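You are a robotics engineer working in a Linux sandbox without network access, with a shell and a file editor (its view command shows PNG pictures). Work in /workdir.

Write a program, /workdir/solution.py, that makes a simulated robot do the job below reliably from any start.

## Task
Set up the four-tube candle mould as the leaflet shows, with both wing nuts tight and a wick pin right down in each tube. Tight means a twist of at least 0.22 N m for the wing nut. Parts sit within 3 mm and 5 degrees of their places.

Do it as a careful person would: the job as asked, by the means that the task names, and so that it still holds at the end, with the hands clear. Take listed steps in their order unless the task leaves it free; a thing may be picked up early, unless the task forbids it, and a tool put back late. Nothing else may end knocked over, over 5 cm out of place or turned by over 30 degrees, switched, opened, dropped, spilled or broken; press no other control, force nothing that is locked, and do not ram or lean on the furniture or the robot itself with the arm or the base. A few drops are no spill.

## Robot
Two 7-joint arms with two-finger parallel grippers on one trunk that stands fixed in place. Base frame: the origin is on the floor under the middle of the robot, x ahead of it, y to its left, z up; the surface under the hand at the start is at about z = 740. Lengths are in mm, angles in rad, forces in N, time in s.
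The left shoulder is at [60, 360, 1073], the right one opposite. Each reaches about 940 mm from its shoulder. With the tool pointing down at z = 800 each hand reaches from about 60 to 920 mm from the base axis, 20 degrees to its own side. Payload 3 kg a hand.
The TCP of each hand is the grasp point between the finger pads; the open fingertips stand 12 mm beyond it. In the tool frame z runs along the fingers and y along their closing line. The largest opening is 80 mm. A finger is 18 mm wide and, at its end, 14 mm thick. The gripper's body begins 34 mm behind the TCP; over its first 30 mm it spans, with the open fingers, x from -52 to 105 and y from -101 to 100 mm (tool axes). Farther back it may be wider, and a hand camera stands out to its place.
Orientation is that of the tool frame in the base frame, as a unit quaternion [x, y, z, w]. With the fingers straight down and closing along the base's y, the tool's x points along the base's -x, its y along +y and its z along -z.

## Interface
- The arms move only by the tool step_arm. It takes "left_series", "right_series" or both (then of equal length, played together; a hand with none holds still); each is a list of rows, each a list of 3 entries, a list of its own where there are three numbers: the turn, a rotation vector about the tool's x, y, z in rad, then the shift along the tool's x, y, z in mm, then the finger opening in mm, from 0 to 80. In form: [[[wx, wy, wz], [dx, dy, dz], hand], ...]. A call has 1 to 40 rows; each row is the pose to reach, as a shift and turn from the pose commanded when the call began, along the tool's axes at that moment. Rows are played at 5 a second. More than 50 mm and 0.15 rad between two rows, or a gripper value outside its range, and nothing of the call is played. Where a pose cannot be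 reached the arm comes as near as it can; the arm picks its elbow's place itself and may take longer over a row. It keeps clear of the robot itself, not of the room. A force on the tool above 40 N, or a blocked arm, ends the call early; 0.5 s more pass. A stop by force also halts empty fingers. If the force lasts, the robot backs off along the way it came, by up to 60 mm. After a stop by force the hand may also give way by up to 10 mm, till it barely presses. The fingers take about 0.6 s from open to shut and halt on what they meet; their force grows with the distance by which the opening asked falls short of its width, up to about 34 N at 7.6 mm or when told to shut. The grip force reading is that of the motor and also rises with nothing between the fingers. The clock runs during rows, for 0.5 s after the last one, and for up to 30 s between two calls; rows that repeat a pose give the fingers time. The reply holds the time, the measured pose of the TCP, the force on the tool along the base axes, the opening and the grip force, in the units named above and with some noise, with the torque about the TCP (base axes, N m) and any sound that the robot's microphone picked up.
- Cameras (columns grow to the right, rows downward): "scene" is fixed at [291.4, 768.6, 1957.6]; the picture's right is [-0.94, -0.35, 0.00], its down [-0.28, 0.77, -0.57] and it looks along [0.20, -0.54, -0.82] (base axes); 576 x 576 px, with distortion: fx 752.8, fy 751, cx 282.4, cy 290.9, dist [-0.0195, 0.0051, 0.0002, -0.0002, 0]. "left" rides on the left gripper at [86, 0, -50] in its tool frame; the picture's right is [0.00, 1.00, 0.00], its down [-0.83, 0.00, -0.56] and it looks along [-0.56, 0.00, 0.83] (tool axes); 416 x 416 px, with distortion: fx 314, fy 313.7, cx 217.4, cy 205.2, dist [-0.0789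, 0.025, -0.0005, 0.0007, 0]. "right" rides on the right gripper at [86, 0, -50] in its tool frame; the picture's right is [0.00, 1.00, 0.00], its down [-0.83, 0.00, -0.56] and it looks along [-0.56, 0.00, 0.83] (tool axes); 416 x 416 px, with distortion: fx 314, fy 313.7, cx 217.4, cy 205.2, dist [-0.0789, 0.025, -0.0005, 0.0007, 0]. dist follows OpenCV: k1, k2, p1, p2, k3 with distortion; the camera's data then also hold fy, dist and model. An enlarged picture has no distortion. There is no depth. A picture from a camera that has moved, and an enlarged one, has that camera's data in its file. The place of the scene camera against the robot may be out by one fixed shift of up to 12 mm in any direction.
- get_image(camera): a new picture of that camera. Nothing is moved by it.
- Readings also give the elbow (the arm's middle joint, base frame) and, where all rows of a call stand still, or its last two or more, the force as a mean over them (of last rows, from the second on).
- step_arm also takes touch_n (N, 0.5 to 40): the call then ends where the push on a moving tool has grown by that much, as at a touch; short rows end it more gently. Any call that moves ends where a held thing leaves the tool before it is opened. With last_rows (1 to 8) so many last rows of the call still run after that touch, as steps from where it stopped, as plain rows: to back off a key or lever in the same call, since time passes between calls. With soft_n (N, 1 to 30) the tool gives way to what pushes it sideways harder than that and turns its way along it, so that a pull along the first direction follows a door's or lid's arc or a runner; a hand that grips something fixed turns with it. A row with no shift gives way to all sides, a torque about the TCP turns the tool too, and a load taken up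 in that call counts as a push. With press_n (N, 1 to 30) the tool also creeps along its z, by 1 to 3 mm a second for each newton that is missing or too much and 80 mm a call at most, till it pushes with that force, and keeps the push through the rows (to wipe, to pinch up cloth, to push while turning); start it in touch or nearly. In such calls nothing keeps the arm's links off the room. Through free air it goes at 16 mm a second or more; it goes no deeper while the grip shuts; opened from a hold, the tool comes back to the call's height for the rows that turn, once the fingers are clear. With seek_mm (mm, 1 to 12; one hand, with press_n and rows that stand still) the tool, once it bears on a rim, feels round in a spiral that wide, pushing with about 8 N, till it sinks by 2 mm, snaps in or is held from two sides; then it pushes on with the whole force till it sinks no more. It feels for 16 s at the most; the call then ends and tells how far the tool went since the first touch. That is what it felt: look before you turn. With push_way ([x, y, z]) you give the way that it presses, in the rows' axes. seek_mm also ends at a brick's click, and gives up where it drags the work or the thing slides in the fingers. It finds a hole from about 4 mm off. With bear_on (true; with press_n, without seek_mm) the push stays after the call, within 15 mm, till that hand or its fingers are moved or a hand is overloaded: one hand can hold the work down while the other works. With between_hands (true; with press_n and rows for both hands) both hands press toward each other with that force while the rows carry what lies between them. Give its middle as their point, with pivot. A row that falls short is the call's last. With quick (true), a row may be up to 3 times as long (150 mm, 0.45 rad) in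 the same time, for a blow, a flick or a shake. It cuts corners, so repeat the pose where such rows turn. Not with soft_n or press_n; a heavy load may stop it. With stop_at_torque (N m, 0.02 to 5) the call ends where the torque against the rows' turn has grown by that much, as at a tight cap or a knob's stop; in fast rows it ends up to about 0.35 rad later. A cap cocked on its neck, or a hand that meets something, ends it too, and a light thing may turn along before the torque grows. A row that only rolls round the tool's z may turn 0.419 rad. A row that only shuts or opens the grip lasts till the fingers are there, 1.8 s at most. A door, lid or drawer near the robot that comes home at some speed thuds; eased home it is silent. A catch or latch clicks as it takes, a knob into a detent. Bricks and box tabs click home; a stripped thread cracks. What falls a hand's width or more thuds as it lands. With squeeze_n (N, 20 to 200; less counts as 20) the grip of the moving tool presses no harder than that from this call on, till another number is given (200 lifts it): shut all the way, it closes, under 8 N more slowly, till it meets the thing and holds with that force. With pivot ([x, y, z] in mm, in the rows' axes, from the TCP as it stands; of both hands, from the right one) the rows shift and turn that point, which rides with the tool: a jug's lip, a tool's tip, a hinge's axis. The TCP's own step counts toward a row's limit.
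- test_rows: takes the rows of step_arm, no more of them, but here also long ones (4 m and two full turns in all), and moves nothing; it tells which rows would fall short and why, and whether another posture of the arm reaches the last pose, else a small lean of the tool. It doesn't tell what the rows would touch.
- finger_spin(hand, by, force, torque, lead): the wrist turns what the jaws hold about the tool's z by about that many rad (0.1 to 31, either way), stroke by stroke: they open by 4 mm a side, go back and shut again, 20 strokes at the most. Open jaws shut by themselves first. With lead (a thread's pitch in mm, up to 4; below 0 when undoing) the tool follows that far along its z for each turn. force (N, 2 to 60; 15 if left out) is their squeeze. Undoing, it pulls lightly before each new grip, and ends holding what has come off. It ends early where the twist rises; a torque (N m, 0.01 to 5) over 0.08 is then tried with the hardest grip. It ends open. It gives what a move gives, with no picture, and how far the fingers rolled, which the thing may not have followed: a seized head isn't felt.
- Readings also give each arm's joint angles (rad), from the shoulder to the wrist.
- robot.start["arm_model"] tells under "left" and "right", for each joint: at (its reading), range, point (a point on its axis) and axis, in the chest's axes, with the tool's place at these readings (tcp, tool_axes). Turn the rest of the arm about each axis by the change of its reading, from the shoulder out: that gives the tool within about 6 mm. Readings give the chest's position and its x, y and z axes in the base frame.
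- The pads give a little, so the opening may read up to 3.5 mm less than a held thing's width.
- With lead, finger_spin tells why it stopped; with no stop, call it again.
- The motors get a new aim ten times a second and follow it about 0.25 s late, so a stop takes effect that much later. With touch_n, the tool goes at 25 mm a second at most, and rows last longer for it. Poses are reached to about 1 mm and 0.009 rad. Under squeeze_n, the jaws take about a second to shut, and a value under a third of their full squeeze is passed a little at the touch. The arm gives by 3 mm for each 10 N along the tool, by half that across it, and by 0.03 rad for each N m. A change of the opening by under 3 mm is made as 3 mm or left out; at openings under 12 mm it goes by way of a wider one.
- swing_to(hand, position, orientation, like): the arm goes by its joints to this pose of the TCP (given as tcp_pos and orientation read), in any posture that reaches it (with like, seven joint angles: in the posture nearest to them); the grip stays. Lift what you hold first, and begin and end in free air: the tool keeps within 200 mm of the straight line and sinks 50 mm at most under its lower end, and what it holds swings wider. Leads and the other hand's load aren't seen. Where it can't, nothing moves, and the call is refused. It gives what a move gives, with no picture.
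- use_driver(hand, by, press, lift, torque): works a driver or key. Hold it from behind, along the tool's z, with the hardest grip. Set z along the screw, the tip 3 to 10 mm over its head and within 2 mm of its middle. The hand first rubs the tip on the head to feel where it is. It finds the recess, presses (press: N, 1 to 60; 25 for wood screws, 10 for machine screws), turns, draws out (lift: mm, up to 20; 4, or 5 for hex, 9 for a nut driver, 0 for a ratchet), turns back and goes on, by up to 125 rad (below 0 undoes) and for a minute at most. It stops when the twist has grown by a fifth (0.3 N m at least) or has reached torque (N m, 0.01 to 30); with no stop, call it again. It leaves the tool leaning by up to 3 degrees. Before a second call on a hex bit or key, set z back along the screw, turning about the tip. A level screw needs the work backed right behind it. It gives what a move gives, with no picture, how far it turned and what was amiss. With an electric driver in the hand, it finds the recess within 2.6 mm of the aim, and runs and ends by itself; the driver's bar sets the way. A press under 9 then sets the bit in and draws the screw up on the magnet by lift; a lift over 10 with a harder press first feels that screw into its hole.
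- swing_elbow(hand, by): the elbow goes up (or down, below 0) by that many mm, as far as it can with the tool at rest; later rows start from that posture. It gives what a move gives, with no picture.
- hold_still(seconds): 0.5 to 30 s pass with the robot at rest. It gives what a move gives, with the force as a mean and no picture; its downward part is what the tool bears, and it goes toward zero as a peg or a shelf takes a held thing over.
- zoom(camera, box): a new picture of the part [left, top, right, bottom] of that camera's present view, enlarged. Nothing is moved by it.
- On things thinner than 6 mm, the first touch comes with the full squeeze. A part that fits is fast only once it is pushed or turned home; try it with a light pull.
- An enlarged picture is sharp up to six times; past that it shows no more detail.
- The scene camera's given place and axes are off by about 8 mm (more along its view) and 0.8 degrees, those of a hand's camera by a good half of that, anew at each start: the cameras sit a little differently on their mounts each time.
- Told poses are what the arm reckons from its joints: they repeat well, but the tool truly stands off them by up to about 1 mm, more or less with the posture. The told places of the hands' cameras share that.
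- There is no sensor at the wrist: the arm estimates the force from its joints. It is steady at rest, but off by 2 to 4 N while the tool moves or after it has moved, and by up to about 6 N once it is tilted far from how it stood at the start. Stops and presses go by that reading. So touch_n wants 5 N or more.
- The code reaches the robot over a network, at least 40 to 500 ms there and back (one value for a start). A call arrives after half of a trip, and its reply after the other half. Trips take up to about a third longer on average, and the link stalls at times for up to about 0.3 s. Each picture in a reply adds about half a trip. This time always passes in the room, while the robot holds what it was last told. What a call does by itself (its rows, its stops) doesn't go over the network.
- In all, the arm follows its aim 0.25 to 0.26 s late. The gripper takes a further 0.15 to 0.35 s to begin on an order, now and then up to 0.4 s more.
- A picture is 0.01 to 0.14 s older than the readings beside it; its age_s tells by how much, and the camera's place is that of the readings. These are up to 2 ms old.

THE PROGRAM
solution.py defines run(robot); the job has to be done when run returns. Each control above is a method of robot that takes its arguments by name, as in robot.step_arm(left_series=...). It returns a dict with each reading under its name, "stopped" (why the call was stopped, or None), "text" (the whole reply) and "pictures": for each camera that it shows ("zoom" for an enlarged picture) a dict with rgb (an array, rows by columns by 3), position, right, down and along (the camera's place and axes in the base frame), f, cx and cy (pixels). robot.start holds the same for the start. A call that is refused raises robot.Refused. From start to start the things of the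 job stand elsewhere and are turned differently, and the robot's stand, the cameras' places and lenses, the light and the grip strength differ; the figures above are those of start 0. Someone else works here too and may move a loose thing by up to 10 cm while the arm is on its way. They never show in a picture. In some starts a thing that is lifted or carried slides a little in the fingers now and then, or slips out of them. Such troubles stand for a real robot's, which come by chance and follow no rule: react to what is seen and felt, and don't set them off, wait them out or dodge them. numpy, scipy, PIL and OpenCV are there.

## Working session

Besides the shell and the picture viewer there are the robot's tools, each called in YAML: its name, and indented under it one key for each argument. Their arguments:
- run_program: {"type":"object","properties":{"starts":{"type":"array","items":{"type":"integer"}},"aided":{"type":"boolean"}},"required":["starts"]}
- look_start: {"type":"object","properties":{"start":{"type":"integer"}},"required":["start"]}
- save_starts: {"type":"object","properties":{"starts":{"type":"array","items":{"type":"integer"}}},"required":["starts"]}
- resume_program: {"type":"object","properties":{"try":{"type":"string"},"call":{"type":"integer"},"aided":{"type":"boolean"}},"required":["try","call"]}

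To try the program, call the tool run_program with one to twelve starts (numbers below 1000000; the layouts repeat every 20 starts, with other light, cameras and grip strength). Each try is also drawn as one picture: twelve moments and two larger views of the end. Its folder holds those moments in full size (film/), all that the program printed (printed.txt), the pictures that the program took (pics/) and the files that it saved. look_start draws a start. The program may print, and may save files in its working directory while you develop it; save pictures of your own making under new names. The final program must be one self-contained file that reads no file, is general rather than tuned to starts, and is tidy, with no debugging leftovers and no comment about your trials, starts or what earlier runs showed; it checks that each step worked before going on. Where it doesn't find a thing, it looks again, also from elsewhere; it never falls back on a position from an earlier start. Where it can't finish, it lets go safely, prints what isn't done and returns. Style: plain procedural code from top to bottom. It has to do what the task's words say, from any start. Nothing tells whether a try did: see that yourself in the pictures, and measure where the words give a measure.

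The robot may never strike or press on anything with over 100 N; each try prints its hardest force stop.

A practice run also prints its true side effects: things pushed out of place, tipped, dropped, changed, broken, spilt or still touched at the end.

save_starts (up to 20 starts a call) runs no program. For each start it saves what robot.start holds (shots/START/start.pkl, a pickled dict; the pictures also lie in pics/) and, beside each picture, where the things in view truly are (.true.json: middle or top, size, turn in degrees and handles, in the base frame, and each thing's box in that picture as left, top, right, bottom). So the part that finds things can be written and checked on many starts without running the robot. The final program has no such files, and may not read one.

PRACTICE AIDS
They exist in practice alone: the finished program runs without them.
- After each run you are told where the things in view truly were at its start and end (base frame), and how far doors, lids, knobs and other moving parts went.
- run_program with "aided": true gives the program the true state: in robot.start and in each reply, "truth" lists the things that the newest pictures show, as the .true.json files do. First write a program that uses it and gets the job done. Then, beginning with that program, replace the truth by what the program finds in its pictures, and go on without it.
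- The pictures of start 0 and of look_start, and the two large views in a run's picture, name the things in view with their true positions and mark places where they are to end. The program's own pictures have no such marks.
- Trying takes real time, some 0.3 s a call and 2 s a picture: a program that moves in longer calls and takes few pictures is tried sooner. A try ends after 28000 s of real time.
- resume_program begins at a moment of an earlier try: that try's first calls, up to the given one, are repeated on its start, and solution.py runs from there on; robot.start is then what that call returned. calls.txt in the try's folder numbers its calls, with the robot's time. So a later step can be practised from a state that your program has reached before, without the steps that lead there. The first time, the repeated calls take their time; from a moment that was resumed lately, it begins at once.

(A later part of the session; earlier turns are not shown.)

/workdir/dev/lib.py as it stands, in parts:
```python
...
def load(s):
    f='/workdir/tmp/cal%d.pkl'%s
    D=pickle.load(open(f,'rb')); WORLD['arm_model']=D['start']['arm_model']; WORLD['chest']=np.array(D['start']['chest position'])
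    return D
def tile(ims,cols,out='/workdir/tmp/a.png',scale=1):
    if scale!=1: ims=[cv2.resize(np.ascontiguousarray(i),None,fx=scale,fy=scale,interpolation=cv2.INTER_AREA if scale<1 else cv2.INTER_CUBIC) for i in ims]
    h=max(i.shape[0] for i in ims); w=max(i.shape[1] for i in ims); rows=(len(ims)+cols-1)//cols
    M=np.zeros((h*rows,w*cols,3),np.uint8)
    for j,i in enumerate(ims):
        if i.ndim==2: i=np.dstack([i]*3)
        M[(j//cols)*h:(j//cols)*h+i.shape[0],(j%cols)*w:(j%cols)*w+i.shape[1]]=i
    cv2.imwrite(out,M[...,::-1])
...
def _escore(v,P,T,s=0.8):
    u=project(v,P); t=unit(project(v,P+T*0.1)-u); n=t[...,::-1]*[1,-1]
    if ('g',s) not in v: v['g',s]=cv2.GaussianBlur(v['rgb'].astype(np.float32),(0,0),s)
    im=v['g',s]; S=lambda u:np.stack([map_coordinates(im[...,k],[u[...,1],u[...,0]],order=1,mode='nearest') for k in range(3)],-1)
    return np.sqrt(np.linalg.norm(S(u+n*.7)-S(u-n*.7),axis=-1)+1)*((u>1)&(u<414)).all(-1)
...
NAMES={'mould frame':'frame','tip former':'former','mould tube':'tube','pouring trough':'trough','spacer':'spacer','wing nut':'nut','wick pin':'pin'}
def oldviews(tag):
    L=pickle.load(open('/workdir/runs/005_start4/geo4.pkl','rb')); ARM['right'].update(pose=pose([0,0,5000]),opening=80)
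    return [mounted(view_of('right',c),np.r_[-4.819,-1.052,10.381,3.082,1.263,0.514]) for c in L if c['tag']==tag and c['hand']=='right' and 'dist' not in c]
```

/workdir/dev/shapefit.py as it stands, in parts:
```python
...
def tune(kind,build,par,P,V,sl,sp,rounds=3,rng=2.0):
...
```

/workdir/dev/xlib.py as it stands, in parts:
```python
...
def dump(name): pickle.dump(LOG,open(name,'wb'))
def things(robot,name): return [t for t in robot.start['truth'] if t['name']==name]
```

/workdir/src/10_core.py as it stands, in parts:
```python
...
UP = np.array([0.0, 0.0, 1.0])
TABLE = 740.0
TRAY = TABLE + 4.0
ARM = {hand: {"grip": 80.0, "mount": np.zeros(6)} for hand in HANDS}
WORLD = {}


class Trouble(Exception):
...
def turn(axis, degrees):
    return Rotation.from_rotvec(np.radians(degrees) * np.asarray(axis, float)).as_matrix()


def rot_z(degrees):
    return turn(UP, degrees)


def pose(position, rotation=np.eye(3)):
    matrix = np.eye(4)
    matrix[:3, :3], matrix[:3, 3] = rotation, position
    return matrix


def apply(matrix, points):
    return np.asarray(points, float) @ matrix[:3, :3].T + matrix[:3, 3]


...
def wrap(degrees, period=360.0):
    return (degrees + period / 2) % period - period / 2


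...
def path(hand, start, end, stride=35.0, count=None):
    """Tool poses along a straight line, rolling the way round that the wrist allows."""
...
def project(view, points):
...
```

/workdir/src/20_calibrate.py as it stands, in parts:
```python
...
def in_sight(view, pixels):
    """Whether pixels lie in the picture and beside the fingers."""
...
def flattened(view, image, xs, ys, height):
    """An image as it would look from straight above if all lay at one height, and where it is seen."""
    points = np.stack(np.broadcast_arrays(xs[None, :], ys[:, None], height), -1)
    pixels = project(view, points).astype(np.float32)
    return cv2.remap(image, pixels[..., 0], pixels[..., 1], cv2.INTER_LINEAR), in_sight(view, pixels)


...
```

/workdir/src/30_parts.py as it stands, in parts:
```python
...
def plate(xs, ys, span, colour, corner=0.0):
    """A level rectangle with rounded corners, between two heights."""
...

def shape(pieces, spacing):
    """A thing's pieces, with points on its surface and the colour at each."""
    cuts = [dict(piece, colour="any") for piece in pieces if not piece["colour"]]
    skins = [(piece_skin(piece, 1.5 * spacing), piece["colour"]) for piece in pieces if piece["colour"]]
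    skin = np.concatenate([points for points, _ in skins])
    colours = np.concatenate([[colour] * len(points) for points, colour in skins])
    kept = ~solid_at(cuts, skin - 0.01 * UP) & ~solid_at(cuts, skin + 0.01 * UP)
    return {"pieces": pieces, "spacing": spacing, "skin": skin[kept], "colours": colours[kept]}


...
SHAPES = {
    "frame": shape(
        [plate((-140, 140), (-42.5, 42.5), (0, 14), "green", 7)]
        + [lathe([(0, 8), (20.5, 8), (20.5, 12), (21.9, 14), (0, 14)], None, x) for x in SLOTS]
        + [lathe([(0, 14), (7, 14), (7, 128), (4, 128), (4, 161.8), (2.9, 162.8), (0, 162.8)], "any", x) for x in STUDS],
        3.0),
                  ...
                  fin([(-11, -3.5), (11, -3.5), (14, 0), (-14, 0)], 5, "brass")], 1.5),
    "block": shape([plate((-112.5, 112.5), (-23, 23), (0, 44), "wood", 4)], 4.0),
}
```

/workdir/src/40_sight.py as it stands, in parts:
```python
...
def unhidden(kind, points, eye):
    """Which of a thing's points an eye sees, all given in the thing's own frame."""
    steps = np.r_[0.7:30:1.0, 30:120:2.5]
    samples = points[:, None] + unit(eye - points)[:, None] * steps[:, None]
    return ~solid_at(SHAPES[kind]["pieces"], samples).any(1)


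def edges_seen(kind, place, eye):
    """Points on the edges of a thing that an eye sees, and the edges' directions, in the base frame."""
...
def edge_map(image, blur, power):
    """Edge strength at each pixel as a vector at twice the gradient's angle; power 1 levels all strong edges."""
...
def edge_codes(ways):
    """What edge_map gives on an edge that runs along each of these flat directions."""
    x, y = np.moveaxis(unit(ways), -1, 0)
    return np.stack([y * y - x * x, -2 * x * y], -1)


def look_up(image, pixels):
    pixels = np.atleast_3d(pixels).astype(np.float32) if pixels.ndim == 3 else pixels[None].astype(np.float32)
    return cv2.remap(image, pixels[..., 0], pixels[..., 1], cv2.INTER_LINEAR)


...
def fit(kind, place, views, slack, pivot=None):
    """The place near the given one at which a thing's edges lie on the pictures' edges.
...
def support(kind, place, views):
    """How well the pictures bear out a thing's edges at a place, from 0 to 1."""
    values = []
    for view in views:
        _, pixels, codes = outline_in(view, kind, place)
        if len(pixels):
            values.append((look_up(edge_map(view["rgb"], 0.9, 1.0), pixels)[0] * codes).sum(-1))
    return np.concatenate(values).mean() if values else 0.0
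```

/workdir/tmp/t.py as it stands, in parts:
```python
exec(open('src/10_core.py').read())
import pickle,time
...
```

```bash
cd /workdir && cat >> src/40_sight.py <<'EOF'


# Each colour's span of log(red / green), of log(blue / green) and of log(brightness / the picture's usual one).
COLOURS = {"red": ((0.45, 9), (-0.25, 9), (-9, 9)), "green": ((-0.36, -0.03), (-0.13, 0.11), (-9, 0.4)),
           "brass": ((0.0, 0.5), (-9, -0.36), (-9, 9)), "wood": ((0.04, 0.3), (-0.42, -0.12), (0.2, 9)),
           "dark": ((-0.2, 0.14), (0.0, 0.28), (-9, 0.0)), "white": ((-0.16, 0.12), (-0.1, 0.17), (0.3, 9)),
           "grey": ((-0.17, 0.11), (-0.05, 0.22), (-0.3, 9)), "teal": ((-9, -0.38), (-0.1, 9), (-9, 9))}


def colour_map(view, colour):
    """How surely each pixel has a colour, from 0 to 1."""
    red, green, blue = np.moveaxis(np.log(cv2.GaussianBlur(view["rgb"].astype(np.float32), (0, 0), 0.7) + 4), -1, 0)
    light = np.logaddexp(np.logaddexp(red, green), blue)
    usual = np.log(3 * np.median(ARM[view["hand"]]["lens"]["rgb"]) + 12) if view["zoomed"] else np.median(light)
    sureness = np.ones_like(red)
    for value, (low, high), soft in zip((red - green, blue - green, light - usual), COLOURS[colour], (0.06, 0.06, 0.2)):
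        sureness *= np.clip(np.minimum(value - low, high - value) / soft + 0.5, 0, 1)
    return sureness
EOF
python3 - <<'EOF'
import sys; sys.path.insert(0,'dev')
from lib import *
xs=np.arange(200,1000,1.); 
for s in range(20):
    D=load(s); o=[]
    for k in (0,1):
        ys=np.arange(50,650,1.) if k==0 else np.arange(-600,-0,1.)
        S=0;N=0
        for v in D['views'][k::2]:
            v['zoomed']=False; m,ok=flattened(v,colour_map(v,'teal'),xs,ys,750.); S=S+m*ok; N=N+ok
        M=cv2.morphologyEx(((S/(N+.3))>.5).astype(np.uint8),cv2.MORPH_CLOSE,np.ones((7,7)))
        n,lab,st,_=cv2.connectedComponentsWithStats(M); j=1+np.argmax(st[1:,4])
        (cx,cy),(w,h),a=cv2.minAreaRect(np.argwhere(lab==j)[:,::-1].astype(np.float32)); o+=['(%.0f %.0f) %.0fx%.0f a%.0f'%(cx+xs[0],cy+ys[0],max(w,h),min(w,h),wrap(a,90))]
    print(s,*o,sep=' | ')
EOF
```

```text
0 | (540 339) 313x251 a1 | (557 -278) 320x250 a1
1 | (532 389) 300x251 a2 | (559 -227) 319x249 a1
2 | (448 284) 299x249 a0 | (461 -326) 321x249 a-9
3 | (502 281) 300x250 a0 | (502 -325) 319x250 a0
4 | (438 335) 300x250 a2 | (453 -275) 321x249 a0
5 | (463 335) 330x250 a0 | (451 -278) 319x247 a-2
6 | (450 341) 300x251 a10 | (453 -276) 320x249 a0
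7 | (519 394) 342x267 a0 | (505 -237) 320x250 a-3
8 | (450 334) 300x250 a0 | (454 -276) 320x249 a0
9 | (550 348) 310x249 a0 | (564 -280) 319x249 a0
10 | (448 284) 299x249 a0 | (455 -319) 320x250 a-7
11 | (485 375) 300x250 a0 | (503 -226) 319x249 a0
12 | (590 392) 300x251 a3 | (604 -224) 319x249 a0
13 | (538 408) 313x250 a2 | (549 -221) 319x249 a-0
14 | (448 385) 302x251 a0 | (453 -224) 318x249 a0
15 | (434 294) 300x250 a8 | (456 -324) 320x250 a2
16 | (498 336) 300x249 a0 | (503 -274) 319x248 a0
17 | (500 284) 300x249 a0 | (503 -325) 320x250 a0
18 | (485 385) 300x251 a4 | (502 -224) 319x249 a0
19 | (560 356) 310x252 a-4 | (552 -276) 318x249 a0
```

```bash
cd /workdir && cat >> dev/shapefit.py <<'EOF'
if w=='tray':
    def b(L,W,H,t,cr): return [plate((-L,L),(-W,W),(0,H),'teal',cr),plate((-L+t,L-t),(-W+t,W-t),(4,H),None,cr-t)]
    SHAPES['tray']=shape(b(160,125,12,3,18),4.)
    tune('tray',b,dict(H=12.,t=4.,L=160.,W=125.,cr=18.),pose([453,-275,740]),oldviews('trough')[:6]+oldviews('trough end')[:2],[1,1,0,0,0,.3],3.,rng=4)
if w=='leaf':
    def b(W,A,L):
        p=plate((0,L),(-W,W),(-1,0),'white'); p['place']=pose([0,0,0],turn([0,1,0],A-90)); return [p]
    SHAPES['leaf']=shape(b(212,30,305),8.)
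    V=load(15)['views']
    tune('leaf',b,dict(W=212.,A=30.,L=305.),pose([697.6,-17.6,740],rot_z(-2.3)),[V[k] for k in (2,3,10,11)],[3,3,1,0,0,.5],4.,rng=4)
EOF
export OMP_NUM_THREADS=1 OPENBLAS_NUM_THREADS=1; python3 dev/shapefit.py tray & python3 dev/shapefit.py leaf; wait
python3 -c "
import cv2,numpy as np
cv2.imwrite('tmp/a.png',np.vstack([cv2.imread('tmp/%s.png'%k) for k in ('tray','leaf')]))"
```

```text
leaf {'W': 210.16, 'A': 29.58, 'L': 304.02} [693.8  -16.98 744.31] 0.99Traceback (most recent call last):
  File "/workdir/dev/shapefit.py", line 41, in <module>
    tune('tray',b,dict(H=12.,t=4.,L=160.,W=125.,cr=18.),pose([453,-275,740]),oldviews('trough')[:6]+oldviews('trough end')[:2],[1,1,0,0,0,.3],3.,rng=4)
    ~~~~^^^^^^^^^^^^^^^^^^^^^^^^^^^^^^^^^^^^^^^^^^^^^^^^^^^^^^^^^^^^^^^^^^^^^^^^^^^^^^^^^^^^^^^^^^^^^^^^^^^^^^^^^^^^^^^^^^^^^^^^^^^^^^^^^^^^^^^^^^^^^^^
  File "/workdir/dev/shapefit.py", line 12, in tune
    sc(par); P=fit(kind,P,V,sl)
    ~~^^^^^
  File "/workdir/dev/shapefit.py", line 9, in sc
    t+=((look_up(e,u)[0]*c).sum(-1)-0.4).sum()
         ~~~~~~~^^^^^
  File "/workdir/src/40_sight.py", line 38, in look_up
    return cv2.remap(image, pixels[..., 0], pixels[..., 1], cv2.INTER_LINEAR)
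           ~~~~~~~~~^^^^^^^^^^^^^^^^^^^^^^^^^^^^^^^^^^^^^^^^^^^^^^^^^^^^^^^^^
cv2.error: OpenCV(4.12.0) /io/opencv/modules/imgproc/src/imgwarp.cpp:1703: error: (-215:Assertion failed) !_map1.empty() in function 'remap'

[ WARN:0@0.007] global loadsave.cpp:275 findDecoder imread_('tmp/tray.png'): can't open/read file: check file path/integrity
Traceback (most recent call last):
  File "<string>", line 3, in <module>
    cv2.imwrite('tmp/a.png',np.vstack([cv2.imread('tmp/%s.png'%k) for k in ('tray','leaf')]))
                            ~~~~~~~~~^^^^^^^^^^^^^^^^^^^^^^^^^^^^^^^^^^^^^^^^^^^^^^^^^^^^^^^
ValueError: all the input arrays must have same number of dimensions, but the array at index 0 has 2 dimension(s) and the array at index 1 has 3 dimension(s)
```

View /workdir/tmp/a.png

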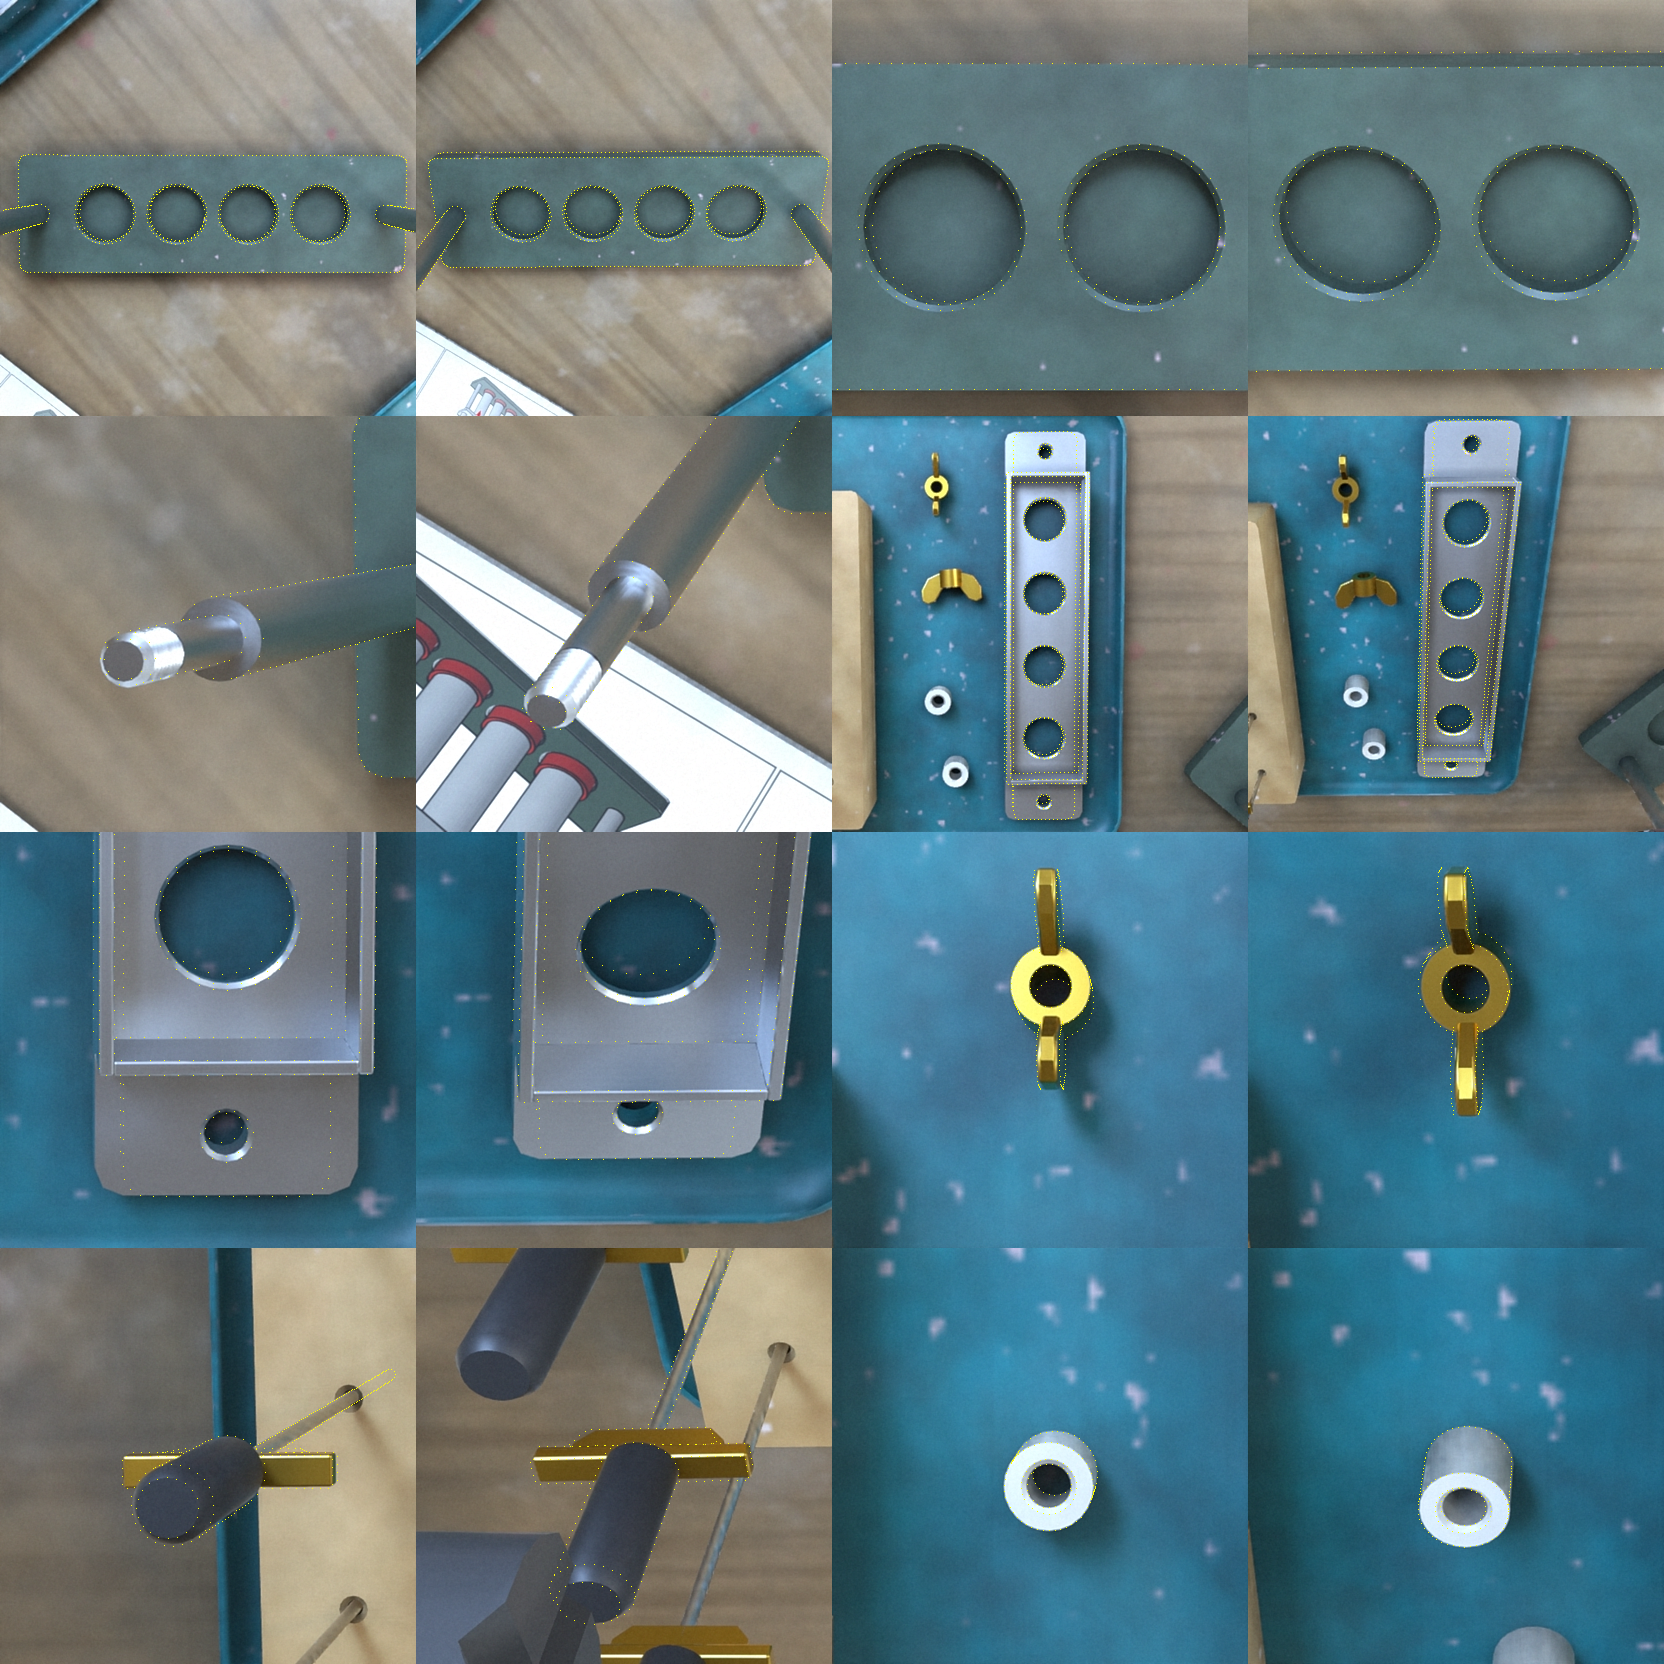

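```bash
cd /workdir && sed -i 's/            t+=((look_up(e,u)\[0\]\*c).sum(-1)-0.4).sum()/            if len(u): t+=((look_up(e,u)[0]*c).sum(-1)-0.4).sum()/' dev/shapefit.py && python3 dev/shapefit.py tray; python3 - <<'EOF'
import sys; sys.path.insert(0,'dev')
from lib import *
# cross-section of the tray rim: photo-consistency of straight edges over (y, z)
V=oldviews('trough')+oldviews('trough end')
xs=np.arange(340,570,3.); T=np.tile([1.,0,0],(len(xs),1))
ys=np.arange(-165,-145,.25); zs=np.arange(738,762,.5)
M=np.array([[sum(_escore(v,np.c_[xs,y+0*xs+(xs-453)*0.003,z+0*xs],T).sum() for v in V) for y in ys] for z in zs])
I=np.argwhere(M==maximum_filter(M,5)); I=sorted(I,key=lambda i:-M[tuple(i)])[:8]
for i,j in I: print('z %.1f y %.2f %.0f'%(zs[i],ys[j],M[i,j]))
EOF
```

```text
tray {'H': 11.2, 't': 0.26, 'L': 159.82, 'W': 123.9, 'cr': 18.8} [ 454.2  -273.72  740.  ] 0.81Traceback (most recent call last):
  File "<stdin>", line 7, in <module>
  File "<stdin>", line 7, in <genexpr>
NameError: name '_escore' is not defined
```

```bash
cd /workdir && python3 - <<'EOF'
s=open('src/30_parts.py').read()
s=s.replace('''    "block": shape([plate((-112.5, 112.5), (-23, 23), (0, 44), "wood", 4)], 4.0),
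''','''    "block": shape([plate((-112.5, 112.5), (-23, 23), (0, 44), "wood", 4)], 4.0),
    "left tray": shape([plate((-150, 150), (-125, 125), (0, 12), "teal", 19),
                        plate((-145, 145), (-120, 120), (4, 12), None, 14)], 4.0),
    "right tray": shape([plate((-160, 160), (-125, 125), (0, 12), "teal", 19),
                         plate((-155, 155), (-120, 120), (4, 12), None, 14)], 4.0),
    "leaflet": shape([dict(plate((0, 305), (-210, 210), (-1, 0), "white"), place=pose([0, 0, 4], turn([0, 1, 0], -60)))],
                     6.0),
''')
s=s.replace('''def shape(pieces, spacing):
    """A thing's pieces, with points on its surface and the colour at each."""''','''def shape(pieces, spacing):
    """A thing's pieces, with points on its surface and the colour at each."""''')
open('src/30_parts.py','w').write(s)
s=open('src/40_sight.py').read()
s=s.replace('''def look_up(image, pixels):
    pixels = np.atleast_3d(pixels).astype(np.float32) if pixels.ndim == 3 else pixels[None].astype(np.float32)
    return cv2.remap(image, pixels[..., 0], pixels[..., 1], cv2.INTER_LINEAR)
''','''def look_up(image, pixels):
    """An image's values at rows of pixels."""
    return cv2.remap(image, pixels.astype(np.float32), None, cv2.INTER_LINEAR)
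''')
s=s.replace('look_up(edge_map(view["rgb"], 0.9, 1.0), pixels)[0]','look_up(edge_map(view["rgb"], 0.9, 1.0), pixels[None])[0]')
s=s.replace('''    usual = np.log(3 * np.median(ARM[view["hand"]]["lens"]["rgb"]) + 12) if view["zoomed"] else np.median(light)
''','')
s=s.replace('light - usual)','light - np.median(light))')
s+='''

def colour_share(kind, place, views):
    """How much of a thing's visible surface has its colour in the pictures, were it at this place."""
    shares = []
    for colour in set(SHAPES[kind]["colours"]) - {"any"}:
        skin = SHAPES[kind]["skin"][SHAPES[kind]["colours"] == colour]
        skin, values = skin[::len(skin) // 150 + 1], [np.zeros(1)]
        for view in views:
            seen = unhidden(kind, skin, apply(np.linalg.inv(place), view["camera"][:3, 3]))
            pixels = project(view, apply(place, skin[seen]))
            if in_sight(view, pixels).any():
                values.append(look_up(colour_map(view, colour), pixels[None, in_sight(view, pixels)])[0])
        shares.append(np.concatenate(values).mean())
    return np.mean(shares) if shares else None
'''
open('src/40_sight.py','w').write(s)
EOF
cat > src/45_search.py <<'EOF'


# ---------------------------------------------------------------- finding things

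def rest(height, tip, yaws, slack, cue=(-999, 999)):
    """One way to lie on the table: the origin's height, the turn about x, the yaws to try, how far such a guess
    may be off, and between which of its own heights the thing is best told."""
    return {"place": pose([0, 0, height], turn([1, 0, 0], tip)), "yaws": yaws, "slack": slack, "cue": cue}


FLOOR = (TABLE + TRAY) / 2
ROUND, HALF, FULL = [0], range(0, 180, 3), range(0, 360, 15)
RESTS = {
    "frame": [rest(TABLE, 0, HALF, (2, 2, 0.5, 0, 0, 2), (0, 15))],
    "leaflet": [rest(TABLE, 0, range(-30, 31, 2), (3, 6, 0.5, 0, 0, 1.5), (0, 22))],
    "left tray": [rest(TABLE, 0, HALF, (2, 2, 0.3, 0, 0, 2))],
    "right tray": [rest(TABLE, 0, HALF, (2, 2, 0.3, 0, 0, 2))],
    "block": [rest(TRAY, 0, HALF, (2, 2, 1, 0, 0, 2))],
    "trough": [rest(FLOOR, 0, HALF, (2, 2, 2, 0, 0, 2))],
    "former": [rest(FLOOR, 0, ROUND, (2, 2, 2, 0, 0, 0)), rest(FLOOR + 20, 90, FULL, (2, 2, 2, 0, 0, 8)),
               rest(FLOOR + 30, 180, ROUND, (2, 2, 2, 0, 0, 0))],
    "tube": [rest(TABLE, 0, ROUND, (2, 2, 1, 0, 0, 0)), rest(TRAY, 0, ROUND, (2, 2, 1, 0, 0, 0)),
             rest(FLOOR + 17, 90, range(0, 180, 6), (3, 3, 2, 2, 2, 3))],
    "spacer": [rest(FLOOR, 0, ROUND, (2, 2, 2, 0, 0, 0)), rest(FLOOR + 9, 90, range(0, 180, 20), (2, 2, 2, 0, 0, 10))],
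    "nut": [rest(FLOOR, 0, range(0, 180, 15), (2, 2, 2, 0, 0, 8)), rest(FLOOR + 8, 90, FULL, (2, 2, 2, 6, 6, 8))],
    "pin": [rest(TRAY + 127.5, 0, range(0, 180, 15), (2, 2, 2, 1.5, 1.5, 8), (-5, 99)),
            rest(TABLE + 9, 90, range(0, 360, 10), (2, 2, 3, 7, 7, 5), (-50, 99)),
            rest(TABLE + 17, 90, range(0, 360, 10), (2, 2, 3, 7, 7, 5), (-50, 99))],
}


def table_map(views, middle, half):
    """A chart of a part of the table, whose layers are made from the views as they are needed."""
    xs, ys = (centre + np.arange(-reach, reach + 1.0, 2.0) for centre, reach in zip(middle, half))
    return {"views": views, "xs": xs, "ys": ys, "layers": {}}


def layer(chart, height, colour):
    """What the views agree on at one height: a colour's sureness, or for None the edges."""
    if (height, colour) not in chart["layers"]:
        total, count = 0.0, 0.3
        for view in chart["views"]:
            image = colour_map(view, colour) if colour else view["rgb"]
            flat, seen = flattened(view, cv2.GaussianBlur(image, (0, 0), 0.5), chart["xs"], chart["ys"], height)
            if seen.any():
                seen = cv2.erode(seen.astype(np.float32), np.ones((3, 3)))[..., None]
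                total = total + seen * (flat[..., None] if colour else edge_map(flat, 0.6, 1.0))
                count = count + seen
        blank = np.zeros((len(chart["ys"]), len(chart["xs"]), 1 if colour else 2), np.float32)
        chart["layers"][height, colour] = blank + total / count
    return chart["layers"][height, colour]


def cues(kind, resting):
    """Marks by which a resting thing is told from above: colour, points, their weight and, on edges, directions."""
    place, (low, high) = resting["place"], resting["cue"]
    eye = apply(place, SHAPES[kind]["skin"].mean(0)) + 600 * UP
    eyes = [apply(np.linalg.inv(place), eye + 120 * rot_z(yaw)[0]) for yaw in (45, 135, 225, 315)]

    def plain(points):
        return (sum(unhidden(kind, points, each) for each in eyes) >= 3) & (points[:, 2] >= low) & (points[:, 2] <= high)

    points, ways = edges_seen(kind, place, eye)
    kept = plain(apply(np.linalg.inv(place), points)) & (np.abs(ways[:, 2]) < 0.7)
    marks = [(None, points[kept], 1 / kept.sum(), ways[kept])]
    colours = set(SHAPES[kind]["colours"]) - {"any"}
    for colour in sorted(colours):
        skin = SHAPES[kind]["skin"][SHAPES[kind]["colours"] == colour]
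        points = apply(place, skin[plain(skin)])
        marks.append((colour, points, 0.6 / len(colours) / len(points), None))
    return marks


def hints(chart, kind, resting, count):
    """The places at which the chart looks most like a thing that rests in this way."""
    marks = cues(kind, resting)
    best = np.full((len(chart["ys"]), len(chart["xs"])), -9.0)
    best_yaw = np.zeros(best.shape)
    for yaw in resting["yaws"]:
        score = np.zeros(best.shape, np.float32)
        for colour, points, weight, ways in marks:
            cells = np.rint(points @ rot_z(yaw).T / [2, 2, 8 if colour else 4]).astype(int)
            values = np.ones((len(points), 1)) if colour else edge_codes((ways @ rot_z(yaw).T)[:, :2])
            half = np.abs(cells[:, :2]).max()
            for level in np.unique(cells[:, 2]):
                here = cells[:, 2] == level
                field = layer(chart, level * (8 if colour else 4), colour)
                for channel in range(values.shape[1]):
                    kernel = np.zeros((2 * half + 1, 2 * half + 1), np.float32)
                    np.add.at(kernel, (cells[here, 1] + half, cells[here, 0] + half), weight * values[here, channel])
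                    score += cv2.filter2D(field[..., channel], -1, kernel, borderType=cv2.BORDER_CONSTANT)
        best_yaw[score > best] = yaw
        best = np.maximum(best, score)
    rows, columns = np.nonzero(best == cv2.dilate(best, np.ones((11, 11))))
    order = np.argsort(-best[rows, columns])[:count]
    return [(best[row, column], pose([chart["xs"][column], chart["ys"][row], 0], rot_z(best_yaw[row, column])) @ resting["place"])
            for row, column in zip(rows[order], columns[order])]


def middle_of(kind, place):
    return apply(place, SHAPES[kind]["skin"].mean(0))


def best_views(views, kind, place, count):
    """Those views that show most of a thing, and from nearest."""
    points = apply(place, SHAPES[kind]["skin"][::20])
    worth = [in_sight(view, project(view, points)).mean() / np.linalg.norm(view["camera"][:3, 3] - points.mean(0))
             for view in views]
    return [views[k] for k in np.argsort(worth)[::-1][:count] if worth[k] > 0]


def search(chart, kind, count):
    """Likely things of a kind on the chart, the likeliest first."""
    found = []
    for resting in RESTS[kind]:
        for hint, place in hints(chart, kind, resting, count + 2):
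            views = best_views(chart["views"], kind, place, 4)
            place = fit(kind, place, views, resting["slack"])
            found.append({"kind": kind, "place": place, "hint": hint, "rest": RESTS[kind].index(resting) if False else [id(r) for r in RESTS[kind]].index(id(resting)),
                          "support": support(kind, place, views), "colour": colour_share(kind, place, views)})
    return found
EOF
cat > dev/t_search.py <<'EOF'
import sys; sys.path.insert(0,'dev')
from lib import *
from multiprocessing import Pool
cv2.setNumThreads(1)
N=dict(frame=1,leaflet=1,block=1,trough=1,former=4,tube=4,spacer=2,nut=2,pin=4); N['left tray']=N['right tray']=1
def one(s):
    D=load(s); V=D['views']; out={}; tt={}
    ch={'l':table_map(V[0::2],(560,330),(300,240)),'r':table_map(V[1::2],(600,-290),(340,260)),'m':table_map(V[2:4]+V[10:],(620,30),(280,330))}
    for kind,c in (('frame','m'),('leaflet','m'),('left tray','l'),('former','l'),('tube','l'),('right tray','r'),('block','r'),('trough','r'),('spacer','r'),('nut','r'),('pin','r')):
        t=time.time(); out[kind]=search(ch[c],kind,N[kind]); tt[kind]=round(time.time()-t,1)
    pickle.dump(out,open('tmp/found%d.pkl'%s,'wb')); return tt
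with Pool(2) as p: print(p.map(one,eval(sys.argv[1]))[0])
EOF
export OMP_NUM_THREADS=1 OPENBLAS_NUM_THREADS=1; time python3 dev/t_search.py "[1,15]" && python3 - <<'EOF'
import sys; sys.path.insert(0,'dev')
from lib import *
for s in (1,):
    F=pickle.load(open('tmp/found%d.pkl'%s,'rb'))
    for k,L in F.items():
        for f in sorted(L,key=lambda f:-f['hint'])[:dict(former=6,tube=9,pin=8,nut=4,spacer=4).get(k,2)]: print(k,f['rest'],f['place'][:3,3].round(),'%.2f %.2f %.2f'%(f['hint'],f['support'],f['colour'] or 0))
EOF
```

```text
{'frame': 3.8, 'leaflet': 1.8, 'left tray': 3.5, 'former': 8.0, 'tube': 6.0, 'right tray': 3.8, 'block': 2.0, 'trough': 6.5, 'spacer': 2.9, 'nut': 4.4, 'pin': 11.9}
frame 0 [603. 121. 740.] 1.07 0.64 0.85
frame 0 [647. 148. 741.] 0.83 0.39 0.72
leaflet 0 [787.  21. 740.] 1.23 0.96 0.77
leaflet 0 [349.  11. 740.] 0.86 0.28 0.10
left tray 0 [535. 392. 740.] 0.87 0.66 0.62
left tray 0 [509. 416. 740.] 0.69 0.38 0.82
former 0 [497. 483. 744.] 1.25 0.74 0.81
former 0 [428. 299. 745.] 1.24 0.73 0.78
former 0 [426. 425. 744.] 1.22 0.74 0.76
former 2 [497. 481. 766.] 1.19 0.85 0.68
former 2 [426. 424. 765.] 1.18 0.84 0.69
former 0 [723. 425. 742.] 1.12 0.65 0.95
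tube 1 [566. 405. 745.] 0.79 0.68 0.00
tube 1 [639. 348. 744.] 0.77 0.72 0.00
tube 0 [566. 405. 743.] 0.77 0.67 0.00
tube 1 [569. 345. 745.] 0.76 0.74 0.00
tube 1 [635. 433. 744.] 0.76 0.53 0.00
tube 0 [639. 348. 742.] 0.75 0.71 0.00
tube 0 [636. 433. 743.] 0.74 0.53 0.00
tube 0 [569. 345. 742.] 0.71 0.73 0.00
tube 2 [791. 123. 760.] 0.67 0.39 0.00
right tray 0 [ 561. -225.  740.] 0.90 0.72 0.45
right tray 0 [ 513. -226.  740.] 0.58 0.43 0.33
block 0 [ 579. -305.  743.] 1.09 0.85 0.51
block 0 [ 566. -159.  741.] 0.47 0.68 0.00
trough 0 [ 557. -159.  744.] 1.18 0.78 0.56
trough 0 [ 505. -160.  744.] 0.74 0.48 0.33
spacer 1 [ 796. -155.  755.] 1.29 0.15 0.98
spacer 1 [ 794. -119.  755.] 1.29 0.17 0.99
spacer 1 [793. -73. 753.] 1.27 0.17 0.98
spacer 0 [ 626. -223.  744.] 1.25 0.89 0.51
nut 1 [ 431. -249.  750.] 0.96 0.68 0.44
nut 0 [ 533. -236.  746.] 0.83 0.55 0.43
nut 0 [ 413. -255.  742.] 0.60 0.29 0.20
nut 0 [ 432. -162.  739.] 0.58 0.31 0.00
pin 0 [ 605. -303.  871.] 0.89 0.53 0.58
pin 0 [ 552. -303.  871.] 0.85 0.46 0.56
pin 0 [ 501. -304.  871.] 0.80 0.65 0.50
pin 2 [ 691. -353.  754.] 0.74 0.60 0.63
pin 1 [ 692. -354.  751.] 0.71 0.55 0.63
pin 1 [ 401. -191.  749.] 0.59 0.52 0.00
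pin 2 [ 401. -191.  750.] 0.59 0.51 0.00
pin 1 [ 569. -101.  748.] 0.58 0.36 0.09
real	0m55.032s
user	1m43.749s
sys	0m4.523s
```

```bash
cd /workdir && python3 - <<'EOF'
s=open('src/45_search.py').read()
s=s.replace("marks.append((colour, points, 0.6 / len(colours) / len(points), None))","marks.append((colour, points, 1 / len(colours) / len(points), None))")
s=s.replace('''        score = np.zeros(best.shape, np.float32)
''','''        edges, colours = np.zeros((2,) + best.shape, np.float32)
''')
s=s.replace('''                    score += cv2.filter2D(field[..., channel], -1, kernel, borderType=cv2.BORDER_CONSTANT)
''','''                    total = colours if colour else edges
                    total += cv2.filter2D(field[..., channel], -1, kernel, borderType=cv2.BORDER_CONSTANT)
        score = edges * (0.15 + colours) * chart["open"]
''')
s=s.replace('''    return {"views": views, "xs": xs, "ys": ys, "layers": {}}
''','''    hidden = np.zeros((len(ys), len(xs)), bool)
    for leaflet in things("leaflet"):
        x, y, _ = np.moveaxis(apply(np.linalg.inv(leaflet["place"]), np.stack(np.broadcast_arrays(xs, ys[:, None], 0), -1)), -1, 0)
        hidden = (x > -5) & (np.abs(y) < 205)
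    return {"views": views, "xs": xs, "ys": ys, "open": ~hidden, "layers": {}}
''')
a=s.index('def search(')
s=s[:a]+'''def search(chart, kind, count):
    """Likely things of a kind on the chart, the likeliest first."""
    found = []
    for k,resting in enumerate(RESTS[kind]):
        for hint, place in hints(chart, kind, resting, count + 2):
            views = best_views(chart["views"], kind, place, 4)
            place = fit(kind, place, views, resting["slack"])
            found.append({"kind": kind, "place": place, "hint": hint, "rest": k,
                          "support": support(kind, place, views), "colour": colour_share(kind, place, views)})
    return found
'''
s=s.replace('''def table_map(''','''def things(kind):
    return [thing for thing in THINGS if thing["kind"] == kind]


def table_map(''')
open('src/45_search.py','w').write(s)
s=open('src/10_core.py').read()
s=s.replace('WORLD = {}\n','WORLD = {}\nTHINGS = []\n')
open('src/10_core.py','w').write(s)
s=open('dev/t_search.py').read()
s=s.replace("    ch={","    THINGS.clear(); out['leaflet']=search(table_map(V[2:4]+V[10:],(760,0),(150,330)),'leaflet',1); THINGS.append(max(out['leaflet'],key=lambda f:f['support']+f['colour']))\n    ch={").replace("('leaflet','m'),","")
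open('dev/t_search.py','w').write(s)
EOF
export OMP_NUM_THREADS=1 OPENBLAS_NUM_THREADS=1; time python3 dev/t_search.py "range(20)"
```

```text
Still running in the background as job /tmp/bash_jobs.1000/8cc8edf458c1 (pid 2544).
```

```bash
cd /workdir && cat > dev/e_search.py <<'EOF'
import sys; sys.path.insert(0,'dev')
from lib import *
N=dict(frame=1,leaflet=1,block=1,trough=1,former=4,tube=4,spacer=2,nut=2,pin=4); N['left tray']=N['right tray']=1
St={k:([],[]) for k in N}
for s in range(20):
    F=pickle.load(open('tmp/found%d.pkl'%s,'rb')); D=load(s)
    for k,L in F.items():
        T=[t for t in D['truth'] if NAMES.get(t['name'])==k]
        L=sorted(L,key=lambda f:-(f['support']+.5*(f['colour'] or 0)+(0.2 if f['rest']==0 and k=='former' else 0))); K=[]
        for f in L:
            f['m']=apply(f['place'],(SHAPES[k]['skin'].min(0)+SHAPES[k]['skin'].max(0))/2)
            if all(np.linalg.norm(f['place'][:2,3]-g['place'][:2,3])>(25 if N[k]>1 else 80) for g in K): K.append(f)
        for j,f in enumerate(K[:N[k]+1]): St[k][j>=N[k]].append((f['support'],f['colour'] or 0,s,f['rest']))
        for t in T:
            d=[np.linalg.norm(f['m']-t['centre']) for f in K[:N[k]]]
            if min(d)>2.5: print('miss',s,k,t['centre'],t['tilt'],'%.1f'%min(d),K[np.argmin(d)]['rest'],K[np.argmin(d)]['m'])
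for k,(a,b) in St.items():
    a=np.array(a); b=np.array(b) if b else np.zeros((1,4)); print(k,'true sup',np.sort(a[:,0])[:4],'col',np.sort(a[:,1])[:4],'| false top',b[np.argsort(-b[:,0]-.5*b[:,1])[:3]].tolist().__repr__()[:0],*b[np.argsort(-b[:,0]-.5*b[:,1])[:3]])
EOF
python3 dev/e_search.py
```

```text
miss 0 pin [500.0, -358.0, 826.0] 1 3.8 0 [ 502.39 -360.19  828.04]
miss 0 pin [552.0, -357.0, 826.0] 1 3.9 0 [ 553.85 -360.12  827.46]
miss 0 pin [782.0, -234.0, 744.0] 88 2.8 1 [ 781.17 -234.44  746.67]
miss 1 pin [500.0, -305.0, 826.0] 1 3.4 0 [ 501.39 -301.91  826.19]
miss 1 pin [552.0, -305.0, 826.0] 1 4.3 0 [ 552.55 -300.71  826.13]
miss 2 pin [442.0, -403.0, 826.0] 1 3.0 0 [ 440.11 -404.62  827.67]
miss 3 pin [446.0, -403.0, 826.0] 1 3.5 0 [ 443.04 -404.92  826.37]
miss 3 pin [498.0, -404.0, 826.0] 1 2.7 0 [ 499.89 -405.18  827.48]
miss 3 pin [550.0, -403.0, 826.0] 1 3.9 0 [ 548.7  -406.58  827.02]
miss 4 pin [552.0, -354.0, 826.0] 1 3.4 0 [ 552.21 -357.34  825.51]
miss 5 pin [494.0, -357.0, 826.0] 1 3.3 0 [ 494.82 -353.89  826.65]
miss 5 pin [547.0, -361.0, 826.0] 1 3.2 0 [ 548.68 -363.58  825.27]
miss 6 spacer [545.0, -274.0, 752.0] 0 2.6 0 [ 543.74 -274.93  754.07]
miss 6 pin [500.0, -353.0, 826.0] 1 5.1 0 [ 497.89 -357.58  825.67]
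miss 7 tube [668.0, 468.0, 795.0] 0 2.6 1 [668.32 467.83 797.57]
miss 7 pin [445.0, -312.0, 826.0] 1 4.1 0 [ 447.49 -315.1   827.  ]
miss 7 pin [547.0, -315.0, 826.0] 1 3.1 0 [ 548.13 -312.23  826.61]
miss 8 pin [500.0, -354.0, 826.0] 1 3.9 0 [ 502.96 -352.31  827.8 ]
miss 9 pin [506.0, -360.0, 826.0] 1 3.5 0 [ 508.98 -359.85  827.76]
miss 9 pin [557.0, -360.0, 826.0] 1 3.6 0 [ 559.78 -362.3   825.56]
miss 10 pin [490.0, -401.0, 826.0] 1 5.3 0 [ 490.42 -406.05  827.41]
miss 11 pin [446.0, -303.0, 826.0] 1 3.1 0 [ 448.98 -303.36  826.94]
miss 11 pin [550.0, -303.0, 826.0] 1 4.6 0 [ 551.2  -307.37  826.51]
miss 11 pin [691.0, -278.0, 751.0] 93 3.0 1 [ 691.61 -280.9   751.12]
miss 12 tube [668.0, 436.0, 799.0] 0 75.6 1 [694.56 365.26 799.03]
miss 12 pin [546.0, -303.0, 826.0] 1 3.1 0 [ 546.51 -306.1   825.95]
miss 12 pin [842.0, -258.0, 744.0] 88 4.1 1 [ 840.4  -259.28  747.5 ]
miss 13 tube [724.0, 375.0, 795.0] 0 113.2 1 [656.92 466.14 799.37]
miss 13 pin [491.0, -299.0, 826.0] 1 3.1 0 [ 492.45 -296.32  826.59]
miss 13 pin [542.0, -300.0, 826.0] 1 2.5 0 [ 542.97 -302.24  826.67]
miss 13 pin [595.0, -300.0, 826.0] 1 4.1 0 [ 599.13 -300.22  826.01]
miss 13 pin [834.0, -235.0, 744.0] 88 2.7 1 [ 833.6  -234.65  746.61]
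miss 14 tube [624.0, 369.0, 795.0] 0 3.2 1 [622.79 368.67 797.89]
miss 14 pin [396.0, -303.0, 826.0] 1 3.5 0 [ 393.5  -300.71  825.07]
miss 14 pin [498.0, -302.0, 826.0] 1 4.4 0 [ 498.79 -297.67  825.4 ]
miss 16 pin [498.0, -354.0, 826.0] 1 2.5 0 [ 496.32 -355.88  826.23]
miss 16 pin [550.0, -353.0, 826.0] 1 3.8 0 [ 550.61 -356.42  824.54]
miss 17 tube [677.0, 222.0, 795.0] 0 2.6 0 [679.5  221.29 795.23]
miss 17 pin [498.0, -404.0, 826.0] 1 3.3 0 [ 500.35 -405.46  827.76]
miss 17 pin [548.0, -402.0, 826.0] 1 3.7 0 [ 546.93 -404.65  828.42]
miss 18 tube [674.0, 466.0, 795.0] 0 2.8 1 [674.55 465.55 797.69]
miss 18 pin [550.0, -304.0, 826.0] 1 2.6 0 [ 550.66 -306.4   825.17]
miss 19 pin [546.0, -352.0, 826.0] 1 2.7 0 [ 544.33 -350.13  824.92]
miss 19 pin [691.0, -306.0, 752.0] 90 4.0 1 [ 692.06 -304.29  748.6 ]
frame true sup [0.63 0.64 0.64 0.65] col [0.71 0.73 0.74 0.74] | false top  [0. 0. 0. 0.]
leaflet true sup [0.93 0.94 0.96 0.96] col [0.7  0.75 0.75 0.75] | false top  [0.6  0.81 3.   0.  ] [0.5  0.86 6.   0.  ] [0.53 0.75 2.   0.  ]
block true sup [0.82 0.84 0.85 0.85] col [0.36 0.36 0.37 0.38] | false top  [0.68 0.   3.   0.  ] [0.64 0.   6.   0.  ] [0.63 0.   4.   0.  ]
trough true sup [0.76 0.77 0.78 0.79] col [0.44 0.45 0.5  0.52] | false top  [0. 0. 0. 0.]
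former true sup [0.64 0.65 0.69 0.69] col [0.66 0.73 0.76 0.76] | false top  [0.48 0.   7.   0.  ] [ 0.46  0.   14.    0.  ] [ 0.44  0.   13.    0.  ]
tube true sup [0.53 0.57 0.58 0.58] col [0. 0. 0. 0.] | false top  [ 0.6  0.  13.   0. ] [ 0.6  0.  19.   2. ] [ 0.57  0.   12.    1.  ]
spacer true sup [0.76 0.86 0.86 0.86] col [0.32 0.4  0.4  0.42] | false top  [ 0.51  0.95 14.    1.  ] [ 0.48  0.97 11.    1.  ] [ 0.46  0.95 17.    1.  ]
nut true sup [0.44 0.45 0.46 0.47] col [0.3  0.35 0.36 0.37] | false top  [0.36 0.47 1.   0.  ] [ 0.53  0.   16.    1.  ] [ 0.33  0.39 15.    0.  ]
pin true sup [0.39 0.4  0.41 0.41] col [0.33 0.35 0.37 0.39] | false top  [ 0.41  0.34 10.    0.  ] [ 0.47  0.18 15.    2.  ] [0.49 0.14 6.   2.  ]
left tray true sup [0.65 0.65 0.66 0.66] col [0.45 0.45 0.46 0.46] | false top  [0. 0. 0. 0.]
right tray true sup [0.67 0.68 0.68 0.69] col [0.23 0.23 0.25 0.27] | false top  [0.43 0.48 2.   0.  ] [ 0.32  0.47 16.    0.  ] [0.38 0.18 4.   0.  ]
```

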